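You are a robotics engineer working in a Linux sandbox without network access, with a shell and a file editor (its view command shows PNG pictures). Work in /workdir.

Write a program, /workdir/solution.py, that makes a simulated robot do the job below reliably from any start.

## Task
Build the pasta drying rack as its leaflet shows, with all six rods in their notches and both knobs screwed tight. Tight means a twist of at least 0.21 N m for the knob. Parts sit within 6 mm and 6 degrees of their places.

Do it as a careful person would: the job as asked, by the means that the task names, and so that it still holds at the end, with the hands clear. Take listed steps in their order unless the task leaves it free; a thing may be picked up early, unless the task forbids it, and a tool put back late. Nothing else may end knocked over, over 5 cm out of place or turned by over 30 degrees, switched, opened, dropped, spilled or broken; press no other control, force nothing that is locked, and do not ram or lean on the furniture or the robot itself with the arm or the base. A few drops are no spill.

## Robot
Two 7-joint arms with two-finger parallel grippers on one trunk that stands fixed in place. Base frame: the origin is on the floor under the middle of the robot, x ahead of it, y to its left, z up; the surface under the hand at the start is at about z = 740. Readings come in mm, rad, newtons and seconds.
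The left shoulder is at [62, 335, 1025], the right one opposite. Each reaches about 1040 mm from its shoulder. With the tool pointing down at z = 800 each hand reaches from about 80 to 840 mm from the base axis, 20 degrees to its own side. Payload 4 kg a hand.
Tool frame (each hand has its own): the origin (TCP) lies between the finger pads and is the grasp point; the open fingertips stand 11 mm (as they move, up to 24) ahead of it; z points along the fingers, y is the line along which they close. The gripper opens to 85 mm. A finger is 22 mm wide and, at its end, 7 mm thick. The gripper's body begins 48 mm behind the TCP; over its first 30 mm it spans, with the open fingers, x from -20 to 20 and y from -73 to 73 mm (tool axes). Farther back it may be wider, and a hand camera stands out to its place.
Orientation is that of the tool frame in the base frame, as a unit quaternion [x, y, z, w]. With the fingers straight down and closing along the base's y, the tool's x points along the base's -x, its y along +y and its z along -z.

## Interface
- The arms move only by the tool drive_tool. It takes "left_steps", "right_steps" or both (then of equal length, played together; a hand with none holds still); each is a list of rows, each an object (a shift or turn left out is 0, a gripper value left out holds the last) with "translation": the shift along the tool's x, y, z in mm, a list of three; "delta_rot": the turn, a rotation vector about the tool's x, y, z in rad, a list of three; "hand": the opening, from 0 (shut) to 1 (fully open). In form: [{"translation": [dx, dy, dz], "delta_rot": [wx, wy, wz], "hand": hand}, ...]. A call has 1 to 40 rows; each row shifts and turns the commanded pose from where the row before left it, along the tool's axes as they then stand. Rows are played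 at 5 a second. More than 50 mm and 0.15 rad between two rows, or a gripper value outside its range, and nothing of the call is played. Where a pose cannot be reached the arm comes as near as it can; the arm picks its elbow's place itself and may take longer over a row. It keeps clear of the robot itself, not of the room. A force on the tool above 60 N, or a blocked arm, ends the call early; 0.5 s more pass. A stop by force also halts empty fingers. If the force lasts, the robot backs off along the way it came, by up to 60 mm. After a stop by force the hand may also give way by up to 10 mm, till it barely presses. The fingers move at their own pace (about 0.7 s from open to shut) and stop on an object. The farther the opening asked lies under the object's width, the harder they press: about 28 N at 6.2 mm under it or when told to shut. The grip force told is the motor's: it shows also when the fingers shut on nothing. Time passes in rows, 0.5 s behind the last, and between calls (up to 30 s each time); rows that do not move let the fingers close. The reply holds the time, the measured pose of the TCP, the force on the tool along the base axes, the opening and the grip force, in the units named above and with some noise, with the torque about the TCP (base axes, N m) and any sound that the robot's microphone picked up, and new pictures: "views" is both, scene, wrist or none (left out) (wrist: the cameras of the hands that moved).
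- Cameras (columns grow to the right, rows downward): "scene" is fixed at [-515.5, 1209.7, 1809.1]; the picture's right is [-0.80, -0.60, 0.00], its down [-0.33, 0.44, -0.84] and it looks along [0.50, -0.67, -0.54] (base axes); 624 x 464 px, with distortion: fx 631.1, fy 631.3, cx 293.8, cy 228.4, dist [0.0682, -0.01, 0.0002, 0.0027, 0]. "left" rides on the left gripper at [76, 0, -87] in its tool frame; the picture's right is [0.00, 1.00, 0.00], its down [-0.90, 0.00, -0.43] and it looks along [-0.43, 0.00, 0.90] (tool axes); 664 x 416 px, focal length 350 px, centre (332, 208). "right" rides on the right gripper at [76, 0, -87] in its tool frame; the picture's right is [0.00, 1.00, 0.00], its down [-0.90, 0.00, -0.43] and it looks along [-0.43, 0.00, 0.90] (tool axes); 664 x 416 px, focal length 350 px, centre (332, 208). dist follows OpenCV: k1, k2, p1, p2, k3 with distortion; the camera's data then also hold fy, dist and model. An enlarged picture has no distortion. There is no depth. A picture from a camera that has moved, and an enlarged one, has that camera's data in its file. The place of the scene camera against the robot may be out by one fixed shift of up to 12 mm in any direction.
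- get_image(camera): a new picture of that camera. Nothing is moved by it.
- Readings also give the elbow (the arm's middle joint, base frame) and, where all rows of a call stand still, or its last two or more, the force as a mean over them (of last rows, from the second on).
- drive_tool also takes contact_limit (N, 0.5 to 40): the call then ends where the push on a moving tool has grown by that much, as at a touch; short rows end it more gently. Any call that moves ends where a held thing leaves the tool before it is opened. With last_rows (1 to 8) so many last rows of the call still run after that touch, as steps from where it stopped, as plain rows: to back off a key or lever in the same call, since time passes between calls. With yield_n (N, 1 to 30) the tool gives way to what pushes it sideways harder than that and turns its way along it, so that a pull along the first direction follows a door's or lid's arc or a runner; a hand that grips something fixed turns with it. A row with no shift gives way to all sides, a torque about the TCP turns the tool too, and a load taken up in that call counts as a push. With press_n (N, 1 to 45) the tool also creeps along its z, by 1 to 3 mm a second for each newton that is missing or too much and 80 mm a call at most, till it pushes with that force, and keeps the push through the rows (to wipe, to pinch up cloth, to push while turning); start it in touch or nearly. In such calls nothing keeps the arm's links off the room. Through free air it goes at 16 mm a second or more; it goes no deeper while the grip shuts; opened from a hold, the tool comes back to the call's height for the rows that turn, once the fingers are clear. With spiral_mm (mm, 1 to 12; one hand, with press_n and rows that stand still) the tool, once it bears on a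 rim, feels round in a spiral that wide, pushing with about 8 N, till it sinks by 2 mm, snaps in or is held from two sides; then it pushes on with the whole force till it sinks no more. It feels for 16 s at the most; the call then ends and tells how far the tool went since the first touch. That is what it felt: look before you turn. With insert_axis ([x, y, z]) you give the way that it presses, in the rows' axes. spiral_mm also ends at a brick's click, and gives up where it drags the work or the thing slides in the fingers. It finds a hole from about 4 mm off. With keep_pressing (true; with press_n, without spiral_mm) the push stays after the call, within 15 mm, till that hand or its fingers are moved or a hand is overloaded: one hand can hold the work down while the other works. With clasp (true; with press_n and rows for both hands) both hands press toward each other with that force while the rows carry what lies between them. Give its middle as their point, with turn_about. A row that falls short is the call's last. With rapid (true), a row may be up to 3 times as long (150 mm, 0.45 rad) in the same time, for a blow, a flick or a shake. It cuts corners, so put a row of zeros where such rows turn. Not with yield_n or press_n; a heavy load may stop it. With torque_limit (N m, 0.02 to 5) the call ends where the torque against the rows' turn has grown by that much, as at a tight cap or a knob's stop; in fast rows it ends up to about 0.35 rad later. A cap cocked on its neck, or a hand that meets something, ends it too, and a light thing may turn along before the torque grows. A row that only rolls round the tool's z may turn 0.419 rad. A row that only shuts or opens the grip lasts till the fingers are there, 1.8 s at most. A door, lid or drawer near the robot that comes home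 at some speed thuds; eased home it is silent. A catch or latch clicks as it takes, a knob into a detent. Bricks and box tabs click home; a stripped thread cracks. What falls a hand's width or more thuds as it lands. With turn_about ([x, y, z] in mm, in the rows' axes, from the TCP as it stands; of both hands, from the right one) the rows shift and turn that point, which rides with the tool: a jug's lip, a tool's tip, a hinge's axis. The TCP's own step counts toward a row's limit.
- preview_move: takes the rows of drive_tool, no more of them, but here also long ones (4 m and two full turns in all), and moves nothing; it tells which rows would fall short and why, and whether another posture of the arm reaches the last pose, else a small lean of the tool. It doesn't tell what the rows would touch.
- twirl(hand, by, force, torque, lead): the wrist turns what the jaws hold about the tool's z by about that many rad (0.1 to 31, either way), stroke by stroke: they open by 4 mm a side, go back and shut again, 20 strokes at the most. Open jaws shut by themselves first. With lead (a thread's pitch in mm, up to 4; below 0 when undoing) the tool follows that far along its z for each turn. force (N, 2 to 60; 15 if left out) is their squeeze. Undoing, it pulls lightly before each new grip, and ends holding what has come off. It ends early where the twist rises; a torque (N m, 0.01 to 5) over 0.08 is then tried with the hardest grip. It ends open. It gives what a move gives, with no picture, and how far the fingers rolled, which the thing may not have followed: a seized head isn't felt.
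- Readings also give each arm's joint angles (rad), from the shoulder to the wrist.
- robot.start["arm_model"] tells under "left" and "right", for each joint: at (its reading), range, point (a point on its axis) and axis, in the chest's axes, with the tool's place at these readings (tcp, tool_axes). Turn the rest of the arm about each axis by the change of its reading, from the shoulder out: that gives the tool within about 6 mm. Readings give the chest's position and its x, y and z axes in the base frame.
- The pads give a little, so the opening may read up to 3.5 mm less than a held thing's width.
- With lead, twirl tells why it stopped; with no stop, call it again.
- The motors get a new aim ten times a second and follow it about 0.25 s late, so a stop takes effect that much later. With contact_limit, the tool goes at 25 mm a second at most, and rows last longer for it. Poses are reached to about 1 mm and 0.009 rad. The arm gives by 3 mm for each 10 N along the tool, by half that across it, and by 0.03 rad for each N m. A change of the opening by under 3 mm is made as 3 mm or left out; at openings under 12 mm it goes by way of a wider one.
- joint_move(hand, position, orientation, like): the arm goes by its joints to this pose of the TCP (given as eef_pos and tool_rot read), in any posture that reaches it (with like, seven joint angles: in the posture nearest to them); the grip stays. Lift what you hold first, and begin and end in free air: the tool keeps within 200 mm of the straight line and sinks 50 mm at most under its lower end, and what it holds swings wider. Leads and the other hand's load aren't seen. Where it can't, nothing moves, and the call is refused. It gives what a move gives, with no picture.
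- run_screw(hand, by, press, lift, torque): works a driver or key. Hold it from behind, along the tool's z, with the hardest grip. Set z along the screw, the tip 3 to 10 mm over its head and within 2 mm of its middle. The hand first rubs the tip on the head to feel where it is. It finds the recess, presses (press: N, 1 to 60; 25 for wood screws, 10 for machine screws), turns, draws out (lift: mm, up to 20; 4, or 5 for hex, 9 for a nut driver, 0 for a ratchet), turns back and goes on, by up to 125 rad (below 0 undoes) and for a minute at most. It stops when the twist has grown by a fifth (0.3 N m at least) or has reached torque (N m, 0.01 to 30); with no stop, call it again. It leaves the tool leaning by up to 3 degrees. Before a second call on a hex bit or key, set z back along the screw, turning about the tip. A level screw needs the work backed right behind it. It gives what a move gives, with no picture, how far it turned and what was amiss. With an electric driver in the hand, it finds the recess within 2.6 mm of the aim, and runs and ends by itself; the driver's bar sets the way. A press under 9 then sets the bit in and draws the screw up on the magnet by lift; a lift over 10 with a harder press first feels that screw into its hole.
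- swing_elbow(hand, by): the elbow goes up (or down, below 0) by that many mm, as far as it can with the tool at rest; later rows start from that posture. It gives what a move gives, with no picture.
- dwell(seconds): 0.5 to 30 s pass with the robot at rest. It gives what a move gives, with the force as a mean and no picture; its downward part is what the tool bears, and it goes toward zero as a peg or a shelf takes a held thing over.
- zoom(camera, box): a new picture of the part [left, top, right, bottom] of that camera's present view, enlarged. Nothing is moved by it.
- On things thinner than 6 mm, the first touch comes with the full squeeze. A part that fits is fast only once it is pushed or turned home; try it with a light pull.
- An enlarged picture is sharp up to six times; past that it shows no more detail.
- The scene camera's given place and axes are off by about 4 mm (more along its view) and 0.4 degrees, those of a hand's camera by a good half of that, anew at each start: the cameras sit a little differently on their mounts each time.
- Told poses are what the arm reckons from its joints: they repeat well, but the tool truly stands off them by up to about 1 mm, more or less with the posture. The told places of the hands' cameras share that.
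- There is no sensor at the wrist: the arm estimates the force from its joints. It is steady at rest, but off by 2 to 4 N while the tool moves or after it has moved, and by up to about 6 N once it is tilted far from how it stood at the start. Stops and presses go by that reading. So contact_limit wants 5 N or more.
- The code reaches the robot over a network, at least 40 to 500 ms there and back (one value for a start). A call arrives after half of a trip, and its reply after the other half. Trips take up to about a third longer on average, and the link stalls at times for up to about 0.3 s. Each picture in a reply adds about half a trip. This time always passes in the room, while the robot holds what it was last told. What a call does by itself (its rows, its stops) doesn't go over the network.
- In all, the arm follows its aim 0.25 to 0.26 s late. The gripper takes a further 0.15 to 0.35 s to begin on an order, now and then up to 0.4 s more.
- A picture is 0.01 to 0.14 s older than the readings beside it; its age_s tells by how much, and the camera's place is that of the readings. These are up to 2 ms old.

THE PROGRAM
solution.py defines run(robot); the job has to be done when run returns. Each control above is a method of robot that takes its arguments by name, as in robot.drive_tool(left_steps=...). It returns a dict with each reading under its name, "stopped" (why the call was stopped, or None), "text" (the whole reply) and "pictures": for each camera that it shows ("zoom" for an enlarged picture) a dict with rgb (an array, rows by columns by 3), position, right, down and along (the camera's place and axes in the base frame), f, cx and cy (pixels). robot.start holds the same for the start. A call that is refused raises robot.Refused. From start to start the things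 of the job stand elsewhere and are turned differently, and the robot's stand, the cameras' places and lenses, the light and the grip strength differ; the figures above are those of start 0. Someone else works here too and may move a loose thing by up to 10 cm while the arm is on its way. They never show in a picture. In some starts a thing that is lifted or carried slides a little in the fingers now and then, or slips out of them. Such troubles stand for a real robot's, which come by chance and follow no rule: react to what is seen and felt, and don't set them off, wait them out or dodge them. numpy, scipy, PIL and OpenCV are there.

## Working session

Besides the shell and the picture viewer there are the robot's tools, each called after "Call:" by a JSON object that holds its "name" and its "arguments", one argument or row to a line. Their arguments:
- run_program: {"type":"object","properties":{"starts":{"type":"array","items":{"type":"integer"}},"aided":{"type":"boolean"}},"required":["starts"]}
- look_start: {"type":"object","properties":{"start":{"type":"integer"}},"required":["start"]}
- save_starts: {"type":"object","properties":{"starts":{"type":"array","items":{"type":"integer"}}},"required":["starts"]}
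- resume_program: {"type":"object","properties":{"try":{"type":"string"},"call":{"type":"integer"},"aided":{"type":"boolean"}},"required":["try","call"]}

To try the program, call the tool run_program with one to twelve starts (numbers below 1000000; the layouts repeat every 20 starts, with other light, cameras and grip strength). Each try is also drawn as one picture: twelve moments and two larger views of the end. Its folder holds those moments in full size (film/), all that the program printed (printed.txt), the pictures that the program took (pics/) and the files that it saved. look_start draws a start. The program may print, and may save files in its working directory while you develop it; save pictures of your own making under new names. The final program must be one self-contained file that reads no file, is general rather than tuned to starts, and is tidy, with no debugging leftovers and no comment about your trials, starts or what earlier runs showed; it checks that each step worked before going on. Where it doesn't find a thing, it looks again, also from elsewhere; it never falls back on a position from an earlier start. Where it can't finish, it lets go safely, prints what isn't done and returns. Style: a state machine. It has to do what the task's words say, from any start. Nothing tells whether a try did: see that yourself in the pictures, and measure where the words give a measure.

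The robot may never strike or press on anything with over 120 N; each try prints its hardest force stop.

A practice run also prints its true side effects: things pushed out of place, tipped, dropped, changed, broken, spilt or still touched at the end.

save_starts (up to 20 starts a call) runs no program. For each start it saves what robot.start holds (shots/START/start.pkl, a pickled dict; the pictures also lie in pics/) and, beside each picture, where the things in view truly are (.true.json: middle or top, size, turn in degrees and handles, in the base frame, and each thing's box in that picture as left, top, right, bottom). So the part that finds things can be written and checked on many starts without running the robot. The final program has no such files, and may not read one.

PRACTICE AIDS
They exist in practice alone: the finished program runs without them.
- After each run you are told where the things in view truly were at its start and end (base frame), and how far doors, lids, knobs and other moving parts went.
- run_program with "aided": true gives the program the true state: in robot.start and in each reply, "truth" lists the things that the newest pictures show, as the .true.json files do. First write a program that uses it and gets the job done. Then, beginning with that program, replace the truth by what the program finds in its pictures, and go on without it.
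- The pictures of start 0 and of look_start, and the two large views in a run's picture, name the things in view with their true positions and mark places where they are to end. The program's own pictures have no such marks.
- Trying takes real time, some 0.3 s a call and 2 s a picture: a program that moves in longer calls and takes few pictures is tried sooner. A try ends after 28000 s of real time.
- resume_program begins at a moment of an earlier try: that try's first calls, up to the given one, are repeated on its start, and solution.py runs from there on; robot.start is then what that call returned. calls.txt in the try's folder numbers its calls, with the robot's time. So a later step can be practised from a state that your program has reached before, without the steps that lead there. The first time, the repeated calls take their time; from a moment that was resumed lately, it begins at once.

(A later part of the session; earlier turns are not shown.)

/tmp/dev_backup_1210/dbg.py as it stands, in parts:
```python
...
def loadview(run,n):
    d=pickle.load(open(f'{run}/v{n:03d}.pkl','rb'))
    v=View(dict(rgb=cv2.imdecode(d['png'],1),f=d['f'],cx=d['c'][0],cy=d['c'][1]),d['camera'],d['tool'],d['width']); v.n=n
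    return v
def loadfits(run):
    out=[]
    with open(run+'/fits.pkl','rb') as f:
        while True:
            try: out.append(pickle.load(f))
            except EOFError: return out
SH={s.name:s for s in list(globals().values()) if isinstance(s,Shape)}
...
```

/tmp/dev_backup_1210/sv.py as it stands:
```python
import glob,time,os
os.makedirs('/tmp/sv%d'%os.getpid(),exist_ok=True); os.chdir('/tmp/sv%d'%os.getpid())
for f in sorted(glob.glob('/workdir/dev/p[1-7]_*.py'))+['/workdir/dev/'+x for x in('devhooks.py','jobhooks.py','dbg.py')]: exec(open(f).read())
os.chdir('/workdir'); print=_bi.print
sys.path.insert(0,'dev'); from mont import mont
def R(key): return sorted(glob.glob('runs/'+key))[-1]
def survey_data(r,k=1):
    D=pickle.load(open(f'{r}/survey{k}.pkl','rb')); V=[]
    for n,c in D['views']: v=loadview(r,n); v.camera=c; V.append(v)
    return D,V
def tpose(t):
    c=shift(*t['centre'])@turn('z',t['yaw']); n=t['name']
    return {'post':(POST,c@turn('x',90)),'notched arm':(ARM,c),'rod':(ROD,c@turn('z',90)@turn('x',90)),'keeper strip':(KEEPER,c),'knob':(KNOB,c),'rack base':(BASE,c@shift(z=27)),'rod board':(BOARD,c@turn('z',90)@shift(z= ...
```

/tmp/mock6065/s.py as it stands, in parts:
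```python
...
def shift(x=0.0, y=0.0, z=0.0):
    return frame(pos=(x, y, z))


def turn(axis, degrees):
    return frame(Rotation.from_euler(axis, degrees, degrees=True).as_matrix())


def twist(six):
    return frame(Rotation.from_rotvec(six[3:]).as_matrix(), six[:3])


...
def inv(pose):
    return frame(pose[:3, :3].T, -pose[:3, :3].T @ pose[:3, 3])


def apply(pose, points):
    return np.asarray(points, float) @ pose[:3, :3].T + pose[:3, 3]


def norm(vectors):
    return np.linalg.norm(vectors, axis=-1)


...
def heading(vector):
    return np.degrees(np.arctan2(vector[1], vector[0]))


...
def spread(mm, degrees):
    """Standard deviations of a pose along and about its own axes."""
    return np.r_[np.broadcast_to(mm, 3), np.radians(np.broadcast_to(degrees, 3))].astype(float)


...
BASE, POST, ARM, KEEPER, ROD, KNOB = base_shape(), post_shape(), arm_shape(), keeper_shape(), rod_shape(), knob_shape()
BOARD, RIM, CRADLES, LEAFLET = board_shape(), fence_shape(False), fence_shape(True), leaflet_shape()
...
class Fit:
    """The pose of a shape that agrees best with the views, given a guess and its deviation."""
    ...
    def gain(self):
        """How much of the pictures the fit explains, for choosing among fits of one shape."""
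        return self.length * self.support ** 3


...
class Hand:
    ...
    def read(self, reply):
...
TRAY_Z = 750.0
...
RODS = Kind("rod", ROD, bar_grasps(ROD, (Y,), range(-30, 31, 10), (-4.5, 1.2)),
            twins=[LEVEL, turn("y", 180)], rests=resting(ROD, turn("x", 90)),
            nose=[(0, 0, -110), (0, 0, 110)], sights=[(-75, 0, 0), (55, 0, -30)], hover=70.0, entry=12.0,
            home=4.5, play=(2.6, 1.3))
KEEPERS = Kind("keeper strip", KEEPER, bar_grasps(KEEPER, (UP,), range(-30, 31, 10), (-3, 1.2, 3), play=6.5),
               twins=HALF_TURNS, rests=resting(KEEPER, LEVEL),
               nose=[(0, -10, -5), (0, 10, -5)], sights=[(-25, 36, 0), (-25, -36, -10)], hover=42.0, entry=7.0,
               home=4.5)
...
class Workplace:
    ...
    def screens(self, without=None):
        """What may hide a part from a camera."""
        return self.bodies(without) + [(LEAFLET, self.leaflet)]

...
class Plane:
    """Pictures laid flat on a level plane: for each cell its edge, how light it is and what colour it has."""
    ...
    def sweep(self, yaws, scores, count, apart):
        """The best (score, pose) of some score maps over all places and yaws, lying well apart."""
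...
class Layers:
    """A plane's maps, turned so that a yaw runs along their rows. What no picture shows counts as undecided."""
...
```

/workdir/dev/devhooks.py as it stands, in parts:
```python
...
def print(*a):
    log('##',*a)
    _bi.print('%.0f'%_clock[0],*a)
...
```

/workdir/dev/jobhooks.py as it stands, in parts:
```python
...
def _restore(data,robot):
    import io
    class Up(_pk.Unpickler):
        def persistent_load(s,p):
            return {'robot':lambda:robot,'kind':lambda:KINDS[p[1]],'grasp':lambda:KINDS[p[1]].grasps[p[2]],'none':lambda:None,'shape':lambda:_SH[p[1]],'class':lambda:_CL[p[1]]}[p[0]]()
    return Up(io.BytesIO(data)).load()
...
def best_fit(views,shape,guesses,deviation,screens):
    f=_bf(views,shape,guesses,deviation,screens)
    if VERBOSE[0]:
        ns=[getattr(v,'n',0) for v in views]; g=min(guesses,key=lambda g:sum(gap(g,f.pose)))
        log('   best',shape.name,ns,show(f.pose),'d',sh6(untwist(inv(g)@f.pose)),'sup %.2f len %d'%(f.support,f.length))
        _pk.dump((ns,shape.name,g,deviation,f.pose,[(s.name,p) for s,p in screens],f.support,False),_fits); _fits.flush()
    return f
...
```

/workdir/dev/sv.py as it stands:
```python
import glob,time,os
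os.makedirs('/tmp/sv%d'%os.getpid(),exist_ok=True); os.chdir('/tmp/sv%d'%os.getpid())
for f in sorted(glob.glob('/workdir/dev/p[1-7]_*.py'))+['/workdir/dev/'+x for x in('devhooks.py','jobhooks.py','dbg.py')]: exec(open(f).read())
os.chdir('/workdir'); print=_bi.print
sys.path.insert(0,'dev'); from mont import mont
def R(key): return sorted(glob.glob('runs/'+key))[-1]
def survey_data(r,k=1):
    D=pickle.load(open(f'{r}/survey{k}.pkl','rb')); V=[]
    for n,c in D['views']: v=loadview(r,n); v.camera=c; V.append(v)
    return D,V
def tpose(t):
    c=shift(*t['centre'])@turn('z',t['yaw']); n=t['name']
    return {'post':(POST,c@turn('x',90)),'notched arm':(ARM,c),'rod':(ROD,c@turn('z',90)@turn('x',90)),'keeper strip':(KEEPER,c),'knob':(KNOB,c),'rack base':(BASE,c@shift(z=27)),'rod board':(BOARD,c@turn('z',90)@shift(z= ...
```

View /workdir/dev/m2.png

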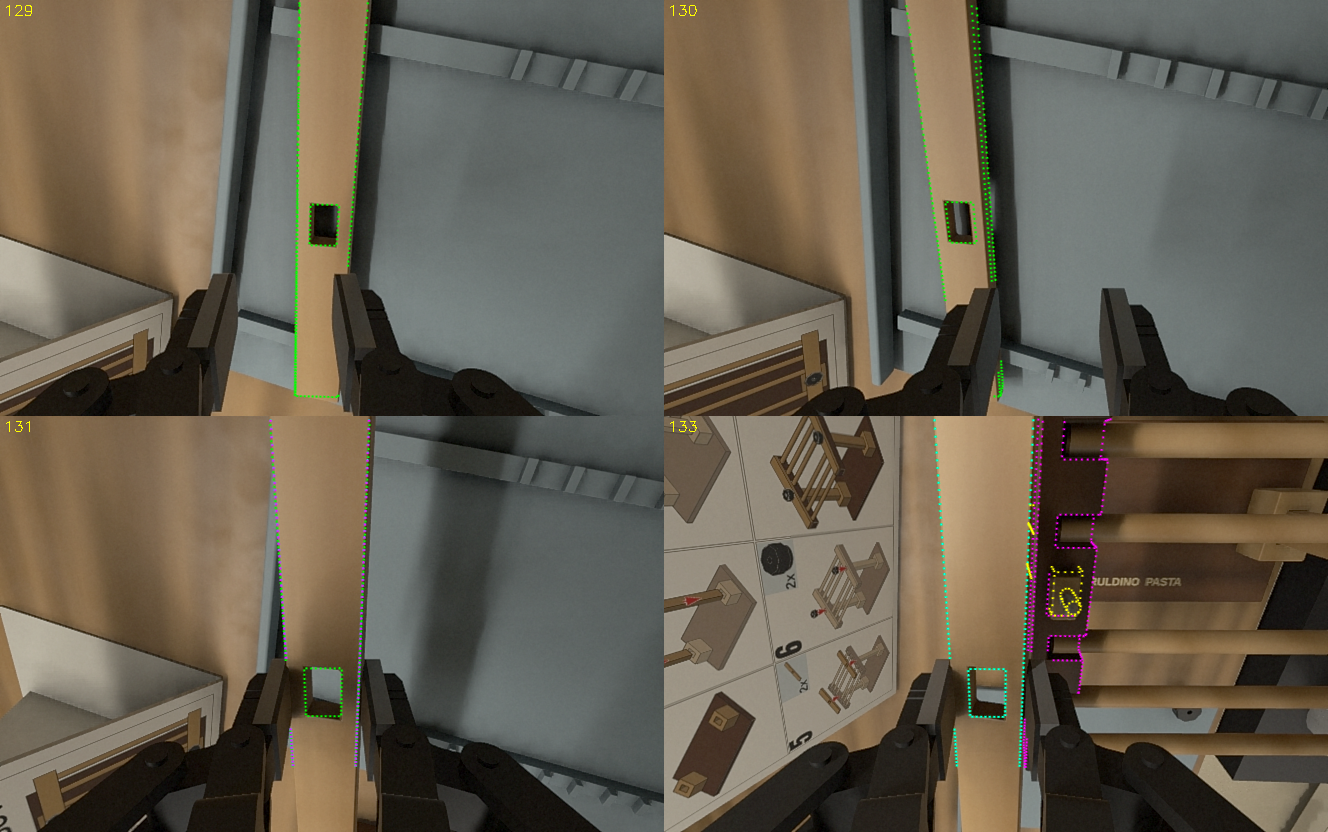

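View /workdir/dev/m1.png

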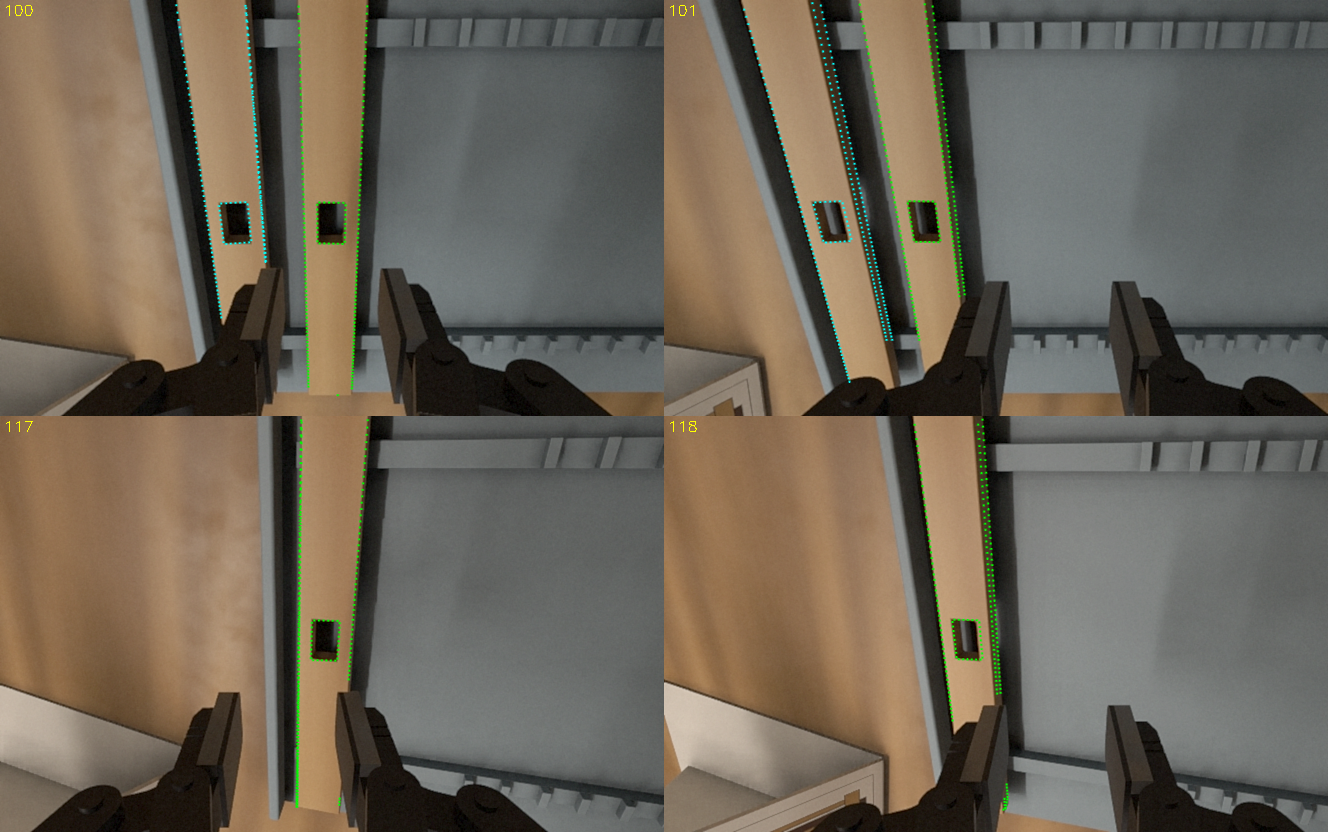

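```bash
cd /workdir; export OMP_NUM_THREADS=1; sed -n 1,135p dev/p1_geometry.py; sed -n 175,290p dev/p1_geometry.py; cat dev/dbg.py | head -40
```

```text
import contextlib
import copy
import enum
import functools
import itertools
from collections import Counter
from dataclasses import dataclass, replace

import cv2
import numpy as np
from scipy.ndimage import gaussian_filter1d
from scipy.spatial.transform import Rotation

# ----------------------------------------------------------------------------
# Poses: 4 x 4 matrices, millimetres
# ----------------------------------------------------------------------------

X, Y, UP = np.eye(3)
LEVEL = np.eye(4)


def frame(rot=np.eye(3), pos=(0, 0, 0)):
    pose = np.eye(4)
    pose[:3, :3], pose[:3, 3] = rot, pos
    return pose


def shift(x=0.0, y=0.0, z=0.0):
    return frame(pos=(x, y, z))


def turn(axis, degrees):
    return frame(Rotation.from_euler(axis, degrees, degrees=True).as_matrix())


def twist(six):
    return frame(Rotation.from_rotvec(six[3:]).as_matrix(), six[:3])


def untwist(pose):
    return np.r_[pose[:3, 3], Rotation.from_matrix(pose[:3, :3]).as_rotvec()]


def inv(pose):
    return frame(pose[:3, :3].T, -pose[:3, :3].T @ pose[:3, 3])


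def apply(pose, points):
    return np.asarray(points, float) @ pose[:3, :3].T + pose[:3, 3]


def norm(vectors):
    return np.linalg.norm(vectors, axis=-1)


def unit(vectors):
    vectors = np.asarray(vectors, float)
    return vectors / (norm(vectors)[..., None] + 1e-12)


def heading(vector):
    return np.degrees(np.arctan2(vector[1], vector[0]))


def angle(a, b):
    return np.degrees(np.arccos(np.clip(unit(a) @ unit(b), -1, 1)))


def gap(a, b):
    """Distance (mm) and angle (degrees) between two poses."""
    six = untwist(inv(a) @ b)
    return norm(six[:3]), np.degrees(norm(six[3:]))


def nearest_twin(pose, twins, like):
    """Of the poses that look like this one, the one that is turned most nearly like another."""
    return min((pose @ twin for twin in twins), key=lambda each: gap(each, like)[1])


def spread(mm, degrees):
    """Standard deviations of a pose along and about its own axes."""
    return np.r_[np.broadcast_to(mm, 3), np.radians(np.broadcast_to(degrees, 3))].astype(float)


# ----------------------------------------------------------------------------
# Shapes of the parts
# ----------------------------------------------------------------------------

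BEVEL = 0.2


class Shape:
    """Solids (which hide and collide) and edges (which show in pictures) of a rigid thing."""

    def __init__(self, name):
        self.name = name
        self.boxes, self.drums, self.edges, self.walls = [], [], [], []

    def corners(self):
        return np.array(self.edges, float)[:, 0]

    def extent(self):
        return np.abs(self.corners).max(0)

    def axis(self):
        """The direction of its longest side."""
        return np.eye(3)[np.argmax(self.extent)]

    def outline(self, polygon, z):
        corners = [(x, y, z) for x, y in polygon]
        self.edges += zip(corners, corners[1:] + corners[:1])
        return self

    def solid(self, lo, hi):
        self.boxes.append((lo, hi))
        return self

    def block(self, width, length, z0, z1, x=0.0, bevel=BEVEL):
        """A box with all of its edges, which are rounded and so show a little inside."""
        polygon = rectangle(width - 2 * bevel, length - 2 * bevel, x)
        self.outline(polygon, z0 + bevel).outline(polygon, z1 - bevel)
        self.edges += [((a, b, z0), (a, b, z1)) for a, b in polygon]
        return self.solid((x - width / 2, -length / 2, z0), (x + width / 2, length / 2, z1))

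    def drum(self, polygon, z0, z1):
        """A round body about z; its flank shows only where it turns away from the camera."""
        self.walls.append((np.array(polygon), z0, z1))
        self.drums.append((norm(polygon).min(), z0, z1))
        return self.outline(polygon, z0).outline(polygon, z1)


def rectangle(width, length, x=0.0):
    return shape.outline(rectangle(13.2, 21.2), z).outline(rectangle(13.2, 21.2), -z)


def keeper_shape():
    shape = Shape("keeper").block(26, 224, -5, 5)
    return shape.outline(rectangle(13.2, 21.2), 5 - BEVEL).outline(rectangle(13.2, 21.2), BEVEL - 5)


def rod_shape():
    """Origin in the middle, z along the rod, whose ends are chamfered."""
    shape = Shape("rod").drum(circle(6), -116.5, 116.5)
    shape.drums.append((4.5, -118, 118))
    return shape.outline(circle(4.5, 12), -118).outline(circle(4.5, 12), 118)


def knob_shape():
    """Origin in the middle, z toward the lobed head, x through a lobe."""
    shape = Shape("knob").drum(circle(16, 48, 1.5), -4, 8.5).drum(circle(13), -10, -4)
    shape.drums.append((13.2, 8.5, 10))
    return shape.outline(circle(14.8, 48, 1.4), 10).outline(circle(3.2, 12), 10).outline(circle(3.4, 12), -10)


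def board_shape():
    """A board that the parts come on. Origin in the middle of its top, x toward its rim."""
    return Shape("board").block(330, 260, -10, 0, bevel=0.4).block(6, 260, 0, 16, 162, 0.4)


def fence_shape(cradles):
    """What stands up from a board: the rim and, on the one for the rods, two rails of cradles."""
    shape = Shape("fence").solid((159, -130, 0), (165, 130, 16))
    for y in (-78, 78) if cradles else ():
        shape.solid((-155, y - 6, 0), (152, y + 6, 8)).solid((-155, y - 6, 0), (58, y + 6, 15))
    return shape


def leaflet_shape():
    """Origin in the middle of the lower edge, z up along the leaning sheet, y to its back."""
    shape = Shape("leaflet").solid((-212, 0, 0), (212, 70, 305))
    corners = [(-210, 0, 0), (210, 0, 0), (210, 0, 303), (-210, 0, 303)]
    shape.edges += zip(corners, corners[1:] + corners[:1])
    return shape


def finger_shape(width):
    """The fingers at this opening, in the tool's frame, a little larger than they are."""
    shape, half, tip = Shape("fingers"), width / 2, fingertip(width)
    for side in (-1, 1):
        for x, inner, outer, z0, z1 in ((12.5, half - 1.0, half + 9, tip - 40, tip + 1.5),
                                        (9, half, half + 15, tip - 40, tip - 4),
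                                        (15, half - 1.0, half + 28, tip - 70, tip - 33),
                                        (21, 0, 75, -80, tip - 58)):
            y0, y1 = sorted((side * inner, side * outer))
            shape.solid((-x, y0, z0), (x, y1, z1))
    return shape


def fingertip(width):
    """How far the fingertips stand ahead of the TCP: they swing forward as they close."""
    return float(np.interp(width, (0, 20, 40, 60, 75, 85), (24.3, 23.8, 22.0, 18.6, 14.6, 11.0)))


BASE, POST, ARM, KEEPER, ROD, KNOB = base_shape(), post_shape(), arm_shape(), keeper_shape(), rod_shape(), knob_shape()
BOARD, RIM, CRADLES, LEAFLET = board_shape(), fence_shape(False), fence_shape(True), leaflet_shape()


def hidden(shape, pose, eye, points, margin=0.45):
    """Which of the points does this shape hide from the eye?"""
    back = inv(pose)
    origin, ends = apply(back, eye), apply(back, points)
    ray = ends - origin
    ray[np.abs(ray) < 1e-9] = 1e-9
    result = np.zeros(len(points), bool)
    for lo, hi in shape.boxes:
        a, b = (np.add(lo, margin) - origin) / ray, (np.subtract(hi, margin) - origin) / ray
        enter, leave = np.minimum(a, b).max(1), np.maximum(a, b).min(1)
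        result |= (enter < leave) & (enter < 1) & (leave > 0)
    for radius, z0, z1 in shape.drums:
        a, b = (z0 + margin - origin[2]) / ray[:, 2], (z1 - margin - origin[2]) / ray[:, 2]
        enter, leave = np.maximum(np.minimum(a, b), 0), np.minimum(np.maximum(a, b), 1)
        nearest = np.clip(-(ray[:, :2] @ origin[:2]) / norm(ray[:, :2]) ** 2, enter, leave)
        result |= (enter < leave) & (norm(origin[:2] + nearest[:, None] * ray[:, :2]) < radius - margin)
    return result


def edge_points(shape, eye, pitch):
    """Points on the edges and contours as seen from the eye (own frame), their directions and shares of edge."""
    edges = list(shape.edges)
    for polygon, z0, z1 in shape.walls:
        side = np.roll(polygon, -1, 0) - polygon
        facing = ((eye[:2] - polygon) * np.c_[side[:, 1], -side[:, 0]]).sum(1) > 0
        edges += [((x, y, z0), (x, y, z1)) for x, y in polygon[facing != np.roll(facing, 1)]]
    starts, ends = np.array(edges, float).transpose(1, 0, 2)
    length = norm(ends - starts)
    count = np.ceil(length / pitch).astype(int)
    which = np.repeat(np.arange(len(count)), count)
    part = (np.arange(len(which)) - np.repeat(np.cumsum(count) - count, count) + 0.5) / count[which]
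    along = (ends - starts)[which]
    return starts[which] + part[:, None] * along, unit(along), (length / count)[which]


class Clutter:
    """Things (shape, pose) as a set of boxes, for measuring gaps."""

    def __init__(self, things):
        boxes = [(pose, lo, hi) for shape, pose in things
                 for lo, hi in shape.boxes + [((-r, -r, z0), (r, r, z1)) for r, z0, z1 in shape.drums]]
        poses, lo, hi = (np.array(column, float) for column in zip(*boxes))
        self.rot, self.half = poses[:, :3, :3], (hi - lo)[:, None] / 2
        self.offset = poses[:, None, :3, 3] @ self.rot + (lo + hi)[:, None] / 2

    def gaps(self, balls):
        """The gap between each ball (x, y, z, radius) and the nearest box."""
        beyond = np.abs(balls.reshape(-1, 4)[:, :3] @ self.rot - self.offset) - self.half
        outside = np.maximum(beyond, 0)
        distance = np.sqrt(np.einsum("ijk,ijk->ij", outside, outside).min(0))
        return distance.reshape(balls.shape[:-1]) - balls[..., 3]
import pickle,sys,glob,json
def overlay(view,items,out=None,scale=1,screens=(),gamma=0.75):
    im=cv2.resize(view.rgb[:,:,::-1],None,fx=scale,fy=scale,interpolation=cv2.INTER_CUBIC)
    im=(255*(im/255.)**gamma).astype(np.uint8)
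    for k,(shape,pose) in enumerate(items):
        l,_,_=edge_points(shape,apply(inv(pose),view.camera[:3,3]),max(1.0,5*np.median(view.project(pose[None,:3,3])[1])/view.focal/scale))
        P=apply(pose,l); P=P[view.sees(P,list(items)+list(screens))]
        for u in view.project(P)[0]*scale-0.5:
            cv2.circle(im,(int(u[0]*16),int(u[1]*16)),8,[(0,255,0),(255,255,0),(255,0,255),(0,255,255)][k%4],-1,cv2.LINE_AA,4)
    if out: cv2.imwrite(out,im)
    return im
def told_camera(p):
    u,_,vt=np.linalg.svd(np.c_[p['right'],p['down'],p['along']]); return frame(u@vt,p['position'])
def show(T):
    return '%s %s'%(np.round(T[:3,3],2).tolist(),np.round(Rotation.from_matrix(T[:3,:3]).as_euler('ZYX',degrees=True),2).tolist())
np.set_printoptions(precision=2,suppress=True,linewidth=200)
def loadview(run,n):
    d=pickle.load(open(f'{run}/v{n:03d}.pkl','rb'))
    v=View(dict(rgb=cv2.imdecode(d['png'],1),f=d['f'],cx=d['c'][0],cy=d['c'][1]),d['camera'],d['tool'],d['width']); v.n=n
    return v
def loadfits(run):
    out=[]
    with open(run+'/fits.pkl','rb') as f:
        while True:
            try: out.append(pickle.load(f))
            except EOFError: return out
SH={s.name:s for s in list(globals().values()) if isinstance(s,Shape)}
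def ortho(view,z,origin,size,res=1.0):
    """picture of plane z; origin pose (x up, y left), size (nx, ny) mm centred"""
    xs=(size[0]/2-(np.arange(int(size[0]/res))+.5)*res); ys=(size[1]/2-(np.arange(int(size[1]/res))+.5)*res)
    P=apply(origin,np.stack(np.broadcast_arrays(xs[:,None],ys[None],0),-1).reshape(-1,3)); P[:,2]=z
    px=view.project(P)[0].reshape(len(xs),len(ys),2)
    im=cv2.remap(view.rgb[:,:,::-1].copy(),(px-0.5).astype(np.float32),None,cv2.INTER_CUBIC)
    return (255*(im/255.)**0.7).astype(np.uint8)
```

```bash
cd /workdir; export OMP_NUM_THREADS=1; cat > dev/t17.py <<'E'
exec(open('dev/sv.py').read())
VERBOSE[0]=False
def roll_of(shape,pose):
    across=np.eye(3)[shape.axis==0]
    return (heading(across@pose[2,:3])+45)%90-45
def squared(shape,pose):
    across=np.eye(3)[shape.axis==0]
    return pose@twist(np.r_[0,0,0,np.radians(roll_of(shape,pose))*np.cross(*across)])
for r in sorted(glob.glob('runs/020_*')):
    F=loadfits(r); cache={}
    for ns,name,g,dev,pose,scr,sup,inhand in F:
        if inhand or name not in('keeper','arm','post') or not ns or sup<0.5: continue
        sh=SH[name]
        if abs(pose[2,:3]@sh.axis)>0.5 or abs(roll_of(sh,pose))<2.5: continue
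        V=[cache.setdefault(n,loadview(r,n)) for n in ns]
        S=[(SH[a],b) for a,b in scr]
        f0=Fit(V,sh,pose,spread(0.5,0.3),S)
        f1=best_fit(V,sh,[squared(sh,pose)],spread(3.5,np.where(sh.axis,0.7,1.0)),S)
        print(r[-2:],name,len(ns),ns[0],'free z %.1f roll %.1f sup %.2f len %d'%(f0.pose[2,3],roll_of(sh,f0.pose),f0.support,f0.length),'| level z %.1f roll %.1f sup %.2f len %d'%(f1.pose[2,3],roll_of(sh,f1.pose),f1.support,f1.length),'gain %.2f'%(f1.gain()/f0.gain()),flush=True)
E
timeout 550 python3 dev/t17.py
```

```text
49 keeper 9 34 free z 763.4 roll -6.0 sup 0.77 len 4483 | level z 763.2 roll -2.3 sup 0.77 len 4479 gain 1.01
49 arm 9 34 free z 756.5 roll 10.5 sup 0.75 len 5375 | level z 756.6 roll 9.4 sup 0.74 len 5373 gain 0.97
49 keeper 9 34 free z 763.6 roll -8.2 sup 0.73 len 4012 | level z 763.4 roll -1.5 sup 0.75 len 4007 gain 1.09
49 arm 9 43 free z 757.0 roll 10.3 sup 0.74 len 4812 | level z 757.2 roll 8.8 sup 0.73 len 4804 gain 0.96
49 keeper 9 43 free z 762.8 roll -5.2 sup 0.75 len 4804 | level z 762.8 roll -2.5 sup 0.74 len 4801 gain 0.98
49 keeper 9 43 free z 763.6 roll -9.4 sup 0.72 len 4374 | level z 763.7 roll -3.7 sup 0.70 len 4362 gain 0.91
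49 arm 9 52 free z 756.9 roll 10.4 sup 0.71 len 5991 | level z 757.8 roll 1.3 sup 0.51 len 6006 gain 0.37
49 keeper 9 52 free z 762.5 roll -5.0 sup 0.75 len 4503 | level z 762.4 roll -2.3 sup 0.74 len 4488 gain 0.97
49 keeper 9 52 free z 763.1 roll -9.6 sup 0.72 len 4022 | level z 763.0 roll -3.1 sup 0.69 len 4026 gain 0.90
51 keeper 3 174 free z 964.5 roll -2.6 sup 0.79 len 1716 | level z 964.6 roll -0.8 sup 0.77 len 1897 gain 1.00
52 arm 9 37 free z 759.1 roll -11.1 sup 0.78 len 5641 | level z 759.5 roll -8.9 sup 0.76 len 5632 gain 0.90
52 keeper 9 37 free z 763.5 roll -8.0 sup 0.65 len 4389 | level z 763.6 roll -3.3 sup 0.64 len 4159 gain 0.91
52 arm 2 46 free z 759.1 roll -12.2 sup 0.86 len 1578 | level z 758.3 roll -1.1 sup 0.59 len 1497 gain 0.30
52 keeper 2 70 free z 759.3 roll -12.8 sup 0.69 len 941 | level z 762.4 roll 1.5 sup 0.94 len 1052 gain 2.76
52 keeper 2 113 free z 760.1 roll -13.9 sup 0.77 len 1124 | level z 763.6 roll 1.3 sup 0.97 len 1035 gain 1.84
52 keeper 2 113 free z 761.6 roll -10.8 sup 0.58 len 1053 | level z 763.5 roll 1.5 sup 0.96 len 1042 gain 4.42
52 keeper 2 115 free z 761.0 roll -11.0 sup 0.83 len 1013 | level z 763.5 roll 1.2 sup 0.90 len 956 gain 1.19
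52 keeper 2 115 free z 757.1 roll -16.0 sup 0.64 len 1179 | level z 763.6 roll 1.2 sup 0.98 len 1134 gain 3.46
52 keeper 2 123 free z 760.9 roll -11.7 sup 0.84 len 1021 | level z 763.6 roll 1.3 sup 0.96 len 940 gain 1.38
54 keeper 2 65 free z 763.2 roll 5.7 sup 0.96 len 792 | level z 763.0 roll 1.8 sup 0.97 len 972 gain 1.27
54 keeper 2 108 free z 762.2 roll 2.9 sup 0.98 len 956 | level z 761.9 roll 0.8 sup 0.97 len 1152 gain 1.16
54 keeper 9 118 free z 963.3 roll -3.4 sup 0.81 len 1502 | level z 963.2 roll -2.2 sup 0.81 len 1596 gain 1.05
54 keeper 2 127 free z 757.4 roll -13.8 sup 0.79 len 1157 | level z 761.0 roll 1.5 sup 0.95 len 1031 gain 1.59
54 keeper 2 129 free z 757.8 roll -12.2 sup 0.79 len 1088 | level z 761.1 roll 1.6 sup 0.95 len 975 gain 1.55
54 keeper 2 140 free z 970.4 roll 3.1 sup 0.92 len 1136 | level z 970.1 roll 1.2 sup 0.92 len 954 gain 0.85
54 keeper 3 180 free z 964.3 roll -3.2 sup 0.78 len 1951 | level z 964.4 roll -1.8 sup 0.76 len 1955 gain 0.94
55 keeper 2 100 free z 761.1 roll 2.8 sup 0.98 len 928 | level z 761.0 roll 1.1 sup 0.98 len 928 gain 0.99
55 keeper 2 100 free z 758.0 roll -9.0 sup 0.80 len 1044 | level z 761.2 roll 1.0 sup 0.99 len 1026 gain 1.84
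55 keeper 9 108 free z 763.6 roll -12.6 sup 0.65 len 4538 | level z 763.4 roll -1.0 sup 0.65 len 4548 gain 1.00
55 keeper 9 108 free z 954.2 roll 3.7 sup 0.51 len 1325 | level z 954.4 roll -1.3 sup 0.61 len 1696 gain 2.09
55 keeper 2 117 free z 759.5 roll -11.2 sup 0.82 len 1060 | level z 761.5 roll -0.4 sup 0.91 len 979 gain 1.24
55 keeper 2 158 free z 964.7 roll 5.9 sup 0.76 len 1199 | level z 964.7 roll 2.7 sup 0.68 len 1117 gain 0.68
```

```bash
cd /workdir; export OMP_NUM_THREADS=1; cat > dev/t18.py <<'E'
exec(open('dev/sv.py').read())
VERBOSE[0]=False
import sys
def fb(views,screens):
    places = Plane(views, TRAY_Z).sweep(np.arange(-21, 22, 1.5), Layers.board, 2, (250, 200, 90))
    return [best_fit(views, BOARD, [pose@shift(x) for x in (-6,0,6)], spread((2.5,3,0.7),(0.15,0.15,1.0)), screens) for _, pose in places]
for r in sorted(glob.glob('runs/020_*')+glob.glob('runs/018_*')):
    D,V=survey_data(r,1); W=_restore(D['state'],None)
    T=[tpose(t)[1] for t in D['truth'] if 'board' in t['name']]
    st=sorted(glob.glob(r+'/s*_choose.pkl'))
    J=_restore(open(st[0],'rb').read(),None)
    def err(p):
        t=min(T,key=lambda t:norm(t[:3,3]-p[:3,3])) if T else None
        return np.round((p[:3,3]-t[:3,3]),1).tolist() if T and norm(t[:3,3]-p[:3,3])<50 else np.round(p[:3,3],1).tolist()
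    print(r[-2:],'old',[err(t.pose) for t in W.trays],flush=True)
    print('     new',[(err(f.pose),round(f.support,2)) for f in fb(V,())],flush=True)
    print('  screen',[(err(f.pose),round(f.support,2)) for f in fb(V,J.place.screens())],flush=True)
E
timeout 550 python3 dev/t18.py
```

```text
40 old [[1.0, -1.3, -2.4], [-0.1, 0.6, -1.9]]
     new [([1.0, -1.3, -2.4], np.float64(0.69)), ([-0.1, 0.6, -1.9], np.float64(0.66))]
  screen [([1.0, -1.3, -2.4], np.float64(0.69)), ([-0.1, 0.8, -2.2], np.float64(0.69))]
41 old [[0.3, 0.4, -0.9], [-0.5, 0.3, 0.1]]
     new [([0.3, 0.5, -0.8], np.float64(0.63)), ([-0.5, 0.3, 0.1], np.float64(0.69))]
  screen [([0.3, 0.5, -0.8], np.float64(0.64)), ([-0.5, 0.3, 0.1], np.float64(0.7))]
42 old [[1.1, -0.2, -0.4], [-0.8, 1.6, -1.5]]
     new [([-5.0, -0.0, -1.0], np.float64(0.61)), ([-0.7, 1.6, -1.5], np.float64(0.67))]
  screen [([-5.1, -0.1, -1.1], np.float64(0.61)), ([-0.7, 1.6, -1.1], np.float64(0.7))]
43 old [[-1.1, -0.7, -0.1], [-0.6, -0.7, 0.2]]
     new [([-1.1, -0.7, -0.1], np.float64(0.6)), ([-0.6, -0.7, 0.3], np.float64(0.7))]
  screen [([-1.1, -0.7, -0.0], np.float64(0.61)), ([-0.6, -0.7, 0.2], np.float64(0.71))]
44 old [[-0.7, 0.0, -1.0], [-1.2, 0.4, -3.0]]
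     new [([-0.7, 0.0, -1.0], np.float64(0.71)), ([-1.2, 0.4, -2.9], np.float64(0.68))]
  screen [([-0.7, 0.0, -1.0], np.float64(0.72)), ([-1.2, 0.4, -2.8], np.float64(0.72))]
45 old [[-6.6, 0.3, -2.2], [0.3, -0.0, -3.3]]
     new [([-6.5, 0.3, -2.1], np.float64(0.72)), ([0.3, -0.1, -3.3], np.float64(0.62))]
  screen [([-6.6, 0.2, -2.2], np.float64(0.74)), ([0.3, -0.1, -3.2], np.float64(0.65))]
46 old [[-1.0, -0.1, 0.4], [-0.6, 0.0, -1.2]]
     new [([-1.0, -0.1, 0.4], np.float64(0.64)), ([-0.6, 0.0, -1.1], np.float64(0.62))]
  screen [([-1.0, -0.1, 0.4], np.float64(0.65)), ([-0.6, 0.0, -1.1], np.float64(0.64))]
47 old [[-0.7, 0.4, 0.6], [-0.4, 0.9, -0.7]]
     new [([-0.7, 0.4, 0.6], np.float64(0.72)), ([-4.5, 11.3, -0.3], np.float64(0.23))]
  screen [([-0.7, 0.4, 0.6], np.float64(0.73)), ([-5.0, 11.6, -0.6], np.float64(0.24))]
48 old [[-0.3, 0.3, -2.0], [0.1, 0.8, -3.5]]
     new [([-0.3, 0.3, -2.0], np.float64(0.7)), ([0.1, 0.7, -3.3], np.float64(0.7))]
  screen [([-0.3, 0.3, -2.0], np.float64(0.71)), ([0.0, 0.7, -3.3], np.float64(0.71))]
49 old [[-4.7, -0.5, -3.5], [-7.2, -0.2, -1.9]]
     new [([1.1, -0.4, -2.0], np.float64(0.62)), ([-1.1, -0.2, -1.6], np.float64(0.54))]
  screen [([1.1, -0.4, -2.4], np.float64(0.63)), ([-1.0, -0.2, -1.7], np.float64(0.57))]
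50 old [[-0.3, -0.8, -0.1], [1.8, 0.6, -1.4]]
     new [([-0.3, -0.8, -0.1], np.float64(0.61)), ([1.8, 0.6, -1.4], np.float64(0.71))]
  screen [([-0.3, -0.8, -0.1], np.float64(0.6)), ([1.8, 0.6, -1.3], np.float64(0.76))]
51 old [[-6.8, 0.2, -1.8], [-0.1, 0.4, -3.0]]
     new [([-1.1, 0.4, -0.9], np.float64(0.65)), ([-0.1, 0.4, -2.9], np.float64(0.7))]
  screen [([-1.1, 0.4, -0.9], np.float64(0.65)), ([-0.1, 0.4, -2.9], np.float64(0.71))]
52 old [[-0.4, 0.1, -0.7], [-0.7, -0.1, -0.7]]
     new [([-0.5, 0.1, -0.7], np.float64(0.62)), ([-0.7, -0.1, -0.7], np.float64(0.6))]
  screen [([-0.5, 0.1, -0.7], np.float64(0.64)), ([-0.7, -0.1, -0.7], np.float64(0.62))]
53 old [[-0.5, -0.3, -1.3], [-0.4, 0.0, -1.7]]
     new [([-0.6, -0.3, -1.3], np.float64(0.77)), ([-0.4, 0.0, -1.6], np.float64(0.78))]
  screen [([-0.6, -0.3, -1.3], np.float64(0.77)), ([-0.4, 0.0, -1.6], np.float64(0.78))]
54 old [[0.2, -0.1, -1.2], [0.5, 0.3, -2.9]]
     new [([0.2, -0.0, -1.2], np.float64(0.68)), ([0.5, 0.3, -2.9], np.float64(0.63))]
  screen [([0.2, -0.0, -1.2], np.float64(0.68)), ([0.5, 0.3, -2.9], np.float64(0.64))]
55 old [[-8.0, -0.3, -1.3], [-5.6, -0.1, -2.5]]
     new [([-1.8, -0.2, -1.8], np.float64(0.61)), ([-0.9, 1.0, 1.0], np.float64(0.56))]
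  screen [([-1.8, -0.2, -1.9], np.float64(0.61)), ([-0.1, 0.3, -1.2], np.float64(0.56))]
```

```bash
cd /workdir; export OMP_NUM_THREADS=1; cat > dev/t18.py <<'E'
exec(open('dev/sv.py').read())
VERBOSE[0]=False
import sys,re
for r in sorted(glob.glob('runs/020_*')+glob.glob('runs/018_*')):
    D,V=survey_data(r,1)
    T=[tpose(t)[1] for t in D['truth'] if 'rod board' in t['name']]
    F=loadfits(r)
    for ns,name,g,dev,pose,scr,sup,inhand in F:
        if name=='keeper' and len(ns) in(2,3) and pose[2,3]<800 and not inhand and dev[4]>0.05:
            V=[loadview(r,n) for n in ns]; S=[(SH[a],b) for a,b in scr]+[(KEEPER,pose)]
            t0=T[0]@turn('z',0 if T[0][0,0]>0 else 180)
            out=[]
            for e in (-6.5,0):
                p=shift(e,0,-1)@t0
                fs=[Fit(V,BOARD,p@shift(x),spread((2,1,1),(0.15,0.15,0.5)),S) for x in (-6,0,6)]
                f=best_fit(V,BOARD,[p@shift(x) for x in (-6,0,6)],spread((2,1,1),(0.15,0.15,0.5)),S)
                out.append('%s sup %.2f len %d | %s'%(np.round(f.pose[:3,3]-t0[:3,3],1),f.support,f.length,[(round(float(g.pose[0,3]-t0[0,3])),round(float(g.support),2)) for g in fs]))
            print(r[-2:],ns,'keeper at',np.round(apply(inv(f.pose),pose[:3,3]),1),*out,flush=True)
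E
timeout 550 python3 dev/t18.py
```

```text
48 [100, 101] keeper at [94.3 -1.2 12.1] [-6.1  0.8 -1.9] sup 0.87 len 1642 | [(-12, 0.73), (-6, 0.87), (-1, 0.79)] [-6.1  0.8 -1.9] sup 0.87 len 1642 | [(-6, 0.87), (-1, 0.79), (6, 0.66)]
48 [108, 109] keeper at [133.8   2.1  15.8] [-13.4  -2.3  -2.4] sup 0.77 len 1320 | [(-13, 0.77), (-3, 0.61), (-1, 0.71)] [-0.8 -1.8 -2. ] sup 0.71 len 1537 | [(-3, 0.61), (-1, 0.71), (5, 0.42)]
51 [101, 102] keeper at [89.1 -0.9 13. ] [-13.7   2.    0.6] sup 0.90 len 1513 | [(-14, 0.9), (-8, 0.76), (-1, 0.78)] [-1.4  1.  -0.6] sup 0.78 len 1291 | [(-1, 0.78), (-1, 0.78), (5, 0.61)]
51 [118, 119, 120] keeper at [134.4  -0.6  12.4] [-2.2 -1.4  1. ] sup 0.71 len 2926 | [(-15, 0.66), (-2, 0.66), (-2, 0.71)] [-2.1  1.  -0.1] sup 0.67 len 2965 | [(-2, 0.66), (-2, 0.66), (5, 0.38)]
51 [121, 122] keeper at [134.1   0.9  12.4] [-1.8 -0.9  0.6] sup 0.83 len 1247 | [(-14, 0.8), (-9, 0.64), (-2, 0.82)] [-1.8 -0.9  0.6] sup 0.83 len 1247 | [(-2, 0.83), (-2, 0.82), (5, 0.43)]
52 [113, 114] keeper at [135.8   2.2   9. ] [-1.1 -1.6  0.9] sup 0.80 len 1050 | [(-18, 0.47), (-6, 0.63), (-1, 0.78)] [-1.1 -1.6  0.9] sup 0.80 len 1050 | [(-6, 0.63), (-1, 0.78), (-1, 0.78)]
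52 [115, 116] keeper at [90.3  2.  10.1] [-1.2 -1.8  0.7] sup 0.90 len 824 | [(-18, 0.57), (-6, 0.61), (-1, 0.9)] [-1.2 -1.8  0.7] sup 0.90 len 824 | [(-6, 0.61), (-1, 0.9), (-1, 0.89)]
52 [123, 124] keeper at [135.2   2.   10. ] [-1.  -1.7  0.7] sup 0.88 len 1075 | [(-16, 0.95), (-11, 0.7), (-1, 0.87)] [-1.  -1.7  0.7] sup 0.88 len 1075 | [(-10, 0.69), (-1, 0.87), (-1, 0.87)]
53 [112, 113] keeper at [94.4 -1.1 12.3] [-12.2   1.3  -0.2] sup 0.78 len 1369 | [(-12, 0.79), (-7, 0.84), (-2, 0.74)] [-6.8  0.8 -0.3] sup 0.84 len 927 | [(-7, 0.84), (-2, 0.74), (5, 0.63)]
53 [120, 121] keeper at [134.1  -0.9  12.4] [-1.4  1.1  1. ] sup 0.85 len 1474 | [(-8, 0.69), (-7, 0.72), (-1, 0.84)] [-1.4  1.2  1. ] sup 0.85 len 1474 | [(-1, 0.85), (-1, 0.84), (5, 0.63)]
54 [108, 109] keeper at [88.5  0.3 12.8] [-0.8  0.3 -0.8] sup 0.86 len 1380 | [(-13, 0.64), (-6, 0.64), (-1, 0.86)] [-0.8  0.3 -0.8] sup 0.86 len 1380 | [(-6, 0.64), (-1, 0.86), (4, 0.51)]
54 [116, 117] keeper at [134.1   1.5  12.4] [-1.1 -1.6 -0.2] sup 0.85 len 1234 | [(-14, 0.91), (-8, 0.64), (-1, 0.84)] [-1.1 -1.5 -0.3] sup 0.85 len 1234 | [(-8, 0.65), (-1, 0.84), (5, 0.44)]
54 [127, 128] keeper at [112.6   1.5   9.1] [ 0.1 -0.4 -1.6] sup 0.91 len 988 | [(-17, 0.4), (-6, 0.53), (0, 0.91)] [ 0.1 -0.3 -1.6] sup 0.91 len 988 | [(-6, 0.52), (0, 0.91), (0, 0.91)]
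54 [129, 130] keeper at [112.4   1.6   9.2] [-0.2 -0.8 -1.3] sup 0.89 len 967 | [(-11, 0.44), (-5, 0.53), (0, 0.89)] [-0.2 -0.7 -1.3] sup 0.89 len 972 | [(-5, 0.52), (0, 0.89), (5, 0.49)]
55 [100, 101] keeper at [88.8  0.8 12.4] [-0.8 -0.  -1.4] sup 0.80 len 959 | [(-6, 0.71), (-6, 0.72), (-1, 0.8)] [-0.8 -0.2 -1.3] sup 0.81 len 959 | [(-1, 0.81), (-1, 0.8), (5, 0.5)]
55 [117, 118] keeper at [135.5   2.5   9.7] [-1.9 -0.8 -0.1] sup 0.87 len 1148 | [(-11, 0.58), (-2, 0.86), (-2, 0.86)] [-1.9 -0.9 -0. ] sup 0.87 len 1144 | [(-2, 0.86), (-2, 0.86), (9, 0.38)]
```

```bash
cd /workdir; export OMP_NUM_THREADS=1; cat > dev/t18.py <<'E'
exec(open('dev/sv.py').read())
for r in sorted(glob.glob('runs/020_*')+glob.glob('runs/018_*')):
    D,V=survey_data(r,1)
    T=[tpose(t)[1] for t in D['truth'] if 'rod board' in t['name']]
    t0=T[0]@turn('z',0 if T[0][0,0]>0 else 180)
    J=_restore(open(sorted(glob.glob(r+'/s*_choose.pkl'))[0],'rb').read(),None)
    print(r[-2:],np.round(sorted(apply(inv(t0),t['centre'])[0] for t in D['truth'] if t['name'] in('rod','keeper strip')),1))
    tr=[t for t in J.place.trays if t.fence is CRADLES][0]
    print('  ',np.round(sorted(apply(inv(tr.pose),p.pose[:3,3])[0] for p in J.place.loose if p.kind in(RODS,KEEPERS)),1))
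E
timeout 550 python3 dev/t18.py
```

```text
40 [-141.1 -104.1  -67.1  -30.     7.    44.    88.1  133.1]
   [-138.2 -101.5  -65.1  -28.6    8.1   44.9   88.2  133.2]
41 [-141.4 -104.3  -67.2  -30.1    7.1   44.2   88.3  133.5]
   [-141.  -104.   -66.7  -29.5    7.4   44.4   88.4  133.9]
42 [-141.1 -104.1  -67.   -30.     7.    44.    88.1  133.1]
   [-141.4 -104.7  -67.4  -30.4    6.7   43.9   88.   132.8]
43 [-141. -104.  -67.  -30.    6.   43.   88.  133.]
   [-140.9 -103.6  -66.6  -29.5    7.6   44.6   88.3  133.5]
44 [-141. -104.  -67.  -30.    7.   44.   88.  133.]
   [-139.  -102.6  -66.1  -29.     7.9   44.9   88.9  133.6]
45 [-141.1 -104.1  -67.   -30.     7.    44.    88.1  133.1]
   [-133.8  -96.8  -60.3  -23.2   14.    50.9   94.3  139.7]
46 [-141.2 -104.1  -67.1  -30.     7.    44.    88.1  133.2]
   [-139.4 -103.   -65.4  -28.7    8.2   45.1   88.2  133.7]
47 [-141.1 -104.   -67.   -30.     7.    44.    88.   133. ]
   [-140.3 -103.3  -66.6  -29.5    7.8   44.9   88.9  133.4]
48 [-141. -104.  -67.  -30.    7.   44.   88.  133.]
   [-139.4 -102.9  -66.2  -29.1    7.9   44.9   88.7  133.5]
49 [-141. -104.  -67.  -30.    7.   44.   88.  133.]
   [-134.5  -97.6  -60.4  -23.5   13.4   50.5   94.5  140. ]
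50 [-141. -104.  -67.  -30.    7.   44.   88.  133.]
   [-167.9 -139.3 -103.8  -66.   -28.4    8.6   45.6  133.4]
51 [-141. -104.  -67.  -30.    7.   44.   88.  133.]
   [-133.9  -97.6  -60.5  -23.5   13.8   50.8   94.8  139.4]
52 [-141. -104.  -67.  -30.    7.   44.   88.  133.]
   [-141.5 -104.6  -67.5  -29.9    7.1   44.3   88.3  133.4]
53 [-141.6 -104.5  -67.3  -30.1    7.1   43.2   87.4  132.5]
   [-139.5 -103.1  -66.5  -29.6    7.3   44.3   87.9  133. ]
54 [-141.1 -104.1  -67.1  -30.     7.    44.    88.1  133.1]
   [-140.8 -104.4  -67.3  -30.1    7.5   44.6   87.6  133.2]
55 [-141.3 -104.2  -67.1  -30.1    7.    44.    88.1  133.2]
   [-133.3  -96.4  -59.7  -22.8   13.9   50.8   94.6  139.9]
```

```bash
cd /workdir; for s in 48 49 51 52 53 54 55; do echo "== $s"; grep -B12 -A1 'first touch\|it sank' runs/020_start$s/log.txt | grep -v 'fit\|creep\|row 6\|STATE\|jump' | cut -c1-200; done; sed -n '/FOUND/,/STATE/p' runs/020_start50/log.txt | head -17 | cut -c1-150
```

```text
== 48
 328.4   descended [[-0.14, -0.47, 0.41]] dt 13.1
 330.2    STOP left stopped in row 4 (left hand): the force on the tool changed by as much as was asked; the commanded pose now lies on the row's line, as far along as th
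 330.2   guarded left left [ 0.8 -0.4 37.2] F [ 0.3 -1.9  1.6]
 342.5    STOP left stopped in row 1 (left hand): it sank and bears again, or is held from two sides; the commanded pose is now the measured one
== 49
 240.5   descended [[0.57, -0.06, -0.61]] dt 9.6
 242.3   guarded left left [-0.5  0.2 35.3] F [-0.3  0.7 -2.6]
 248.5    STOP left stopped in row 1 (left hand): it sank and bears again, or is held from two sides; the commanded pose is now the measured one
--
 323.3   descended [[0.12, -0.2, -0.71]] dt 9.5
 325.1   guarded left left [-0.7  0.4 35. ] F [-1.2 -0.7 -1.7]
 349.0    >> left the left tool went since the first touch: [-3.3, 2.8, -0.5]
== 51
 239.3   descended [[0.28, -0.18, -0.1]] dt 7.0
 241.1    STOP left stopped in row 5 (left hand): the force on the tool changed by as much as was asked; the commanded pose now lies on the row's line, as far along as th
 241.1   guarded left left [-0.3  0.5 35.3] F [2.8 2.3 0.8]
 247.6    STOP left stopped in row 1 (left hand): it sank and bears again, or is held from two sides; the commanded pose is now the measured one
--
 321.2   descended [[0.19, -0.2, 0.16]] dt 6.9
 322.9    STOP left stopped in row 5 (left hand): the force on the tool changed by as much as was asked; the commanded pose now lies on the row's line, as far along as th
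 322.9   guarded left left [-0.1 -0.  36.1] F [1.7 2.7 1.3]
 329.1    STOP left stopped in row 1 (left hand): it sank and bears again, or is held from two sides; the commanded pose is now the measured one
== 52
 231.3   descended [[-0.71, 0.43, -0.6]] dt 9.0
 233.0    STOP left stopped in row 5 (left hand): the force on the tool changed by as much as was asked; the commanded pose now lies on the row's line, as far along as th
 233.0   guarded left left [-0.2 -0.1 35.5] F [ 0.6 -1.   0.5]
 253.6    >> left the left tool went since the first touch: [2.2, 2.1, -2.0]
== 53
 234.8   descended [[-0.13, 0.24, -0.03]] dt 2.8
 237.6    STOP left stopped in row 11 (left hand): the force on the tool changed by as much as was asked; the commanded pose now lies on the row's line, as far along as t
 237.6   guarded left left [-0.3 -0.1 22.4] F [-1.9  0.1 -0.5]
 247.8    STOP left stopped in row 1 (left hand): it sank and bears again, or is held from two sides; the commanded pose is now the measured one
== 54
 220.1   descended [[0.23, -0.13, 0.48]] dt 2.6
 221.7    STOP left stopped in row 5 (left hand): the force on the tool changed by as much as was asked; the commanded pose now lies on the row's line, as far along as th
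 221.7   guarded left left [ 0.4  0.  37.8] F [ 2.  -0.2  1.3]
 229.1    STOP left stopped in row 1 (left hand): it sank and bears again, or is held from two sides; the commanded pose is now the measured one
--
 286.8   descended [[-0.01, -0.16, -0.57]] dt 6.0
 288.2    STOP left stopped in row 4 (left hand): the force on the tool changed by as much as was asked; the commanded pose now lies on the row's line, as far along as th
 288.2   guarded left left [-0.2 -0.2 36.8] F [-2.3  0.   0.9]
 298.7    STOP left stopped in row 1 (left hand): it sank and bears again, or is held from two sides; the commanded pose is now the measured one
== 55
 215.6   descended [[0.36, -0.05, 0.09]] dt 5.7
 217.2    STOP left stopped in row 5 (left hand): the force on the tool changed by as much as was asked; the commanded pose now lies on the row's line, as far along as th
 217.2   guarded left left [-0.1  1.  35.1] F [ 0.   2.1 -0.7]
 223.6    STOP left stopped in row 1 (left hand): it sank and bears again, or is held from two sides; the commanded pose is now the measured one
 132.5 FOUND 72s 0 built; 2 trays; base [436.7, 167.2, 793.2] [87.7, 0.0, 0.0]
 132.5       post [442.9, 373.6, 763.0] [92.6, -0.5, 90.0] err 2
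 132.5       post [440.1, 435.9, 762.8] [92.6, -0.2, 90.0] err 3
 132.5       notched arm [439.9, 504.1, 760.0] [-87.4, -0.9, 0.0] err 2
 132.5       rod [270.5, -153.0, 769.4] [179.7, -0.3, 89.9] err 6
 132.5       rod [306.0, -152.9, 766.2] [179.8, -2.6, 90.6] err 2
 132.5       notched arm [361.3, 592.5, 758.4] [-84.0, -2.7, -0.0] err 3
 132.5       rod [381.3, -153.2, 765.8] [179.3, -2.5, 90.5] err 2
 132.5       keeper strip [241.8, -159.8, 772.2] [-0.2, -2.1, 0.4] err 256
 132.5       rod [343.8, -153.0, 765.3] [179.3, 1.7, 90.5] err 1
 132.5       rod [418.3, -153.3, 765.9] [179.2, 15.9, 90.3] err 2
 132.5       rod [455.4, -153.5, 766.1] [179.1, 6.6, 90.0] err 3
 132.5       keeper strip [543.2, -153.9, 761.2] [-0.4, 2.3, -1.0] err 2
 132.5       knob [271.6, 509.8, 760.0] [0.0, 0.0, 0.0] err 2
 132.5       knob [292.5, 319.5, 751.3] [0.0, 0.0, 0.0] err 4
 132.5 STATE choose call 59
 251.4 FOUND 94s 0 built; 2 trays; base [437.2, 166.2, 795.0] [87.1, 0.4, 0.4]
```

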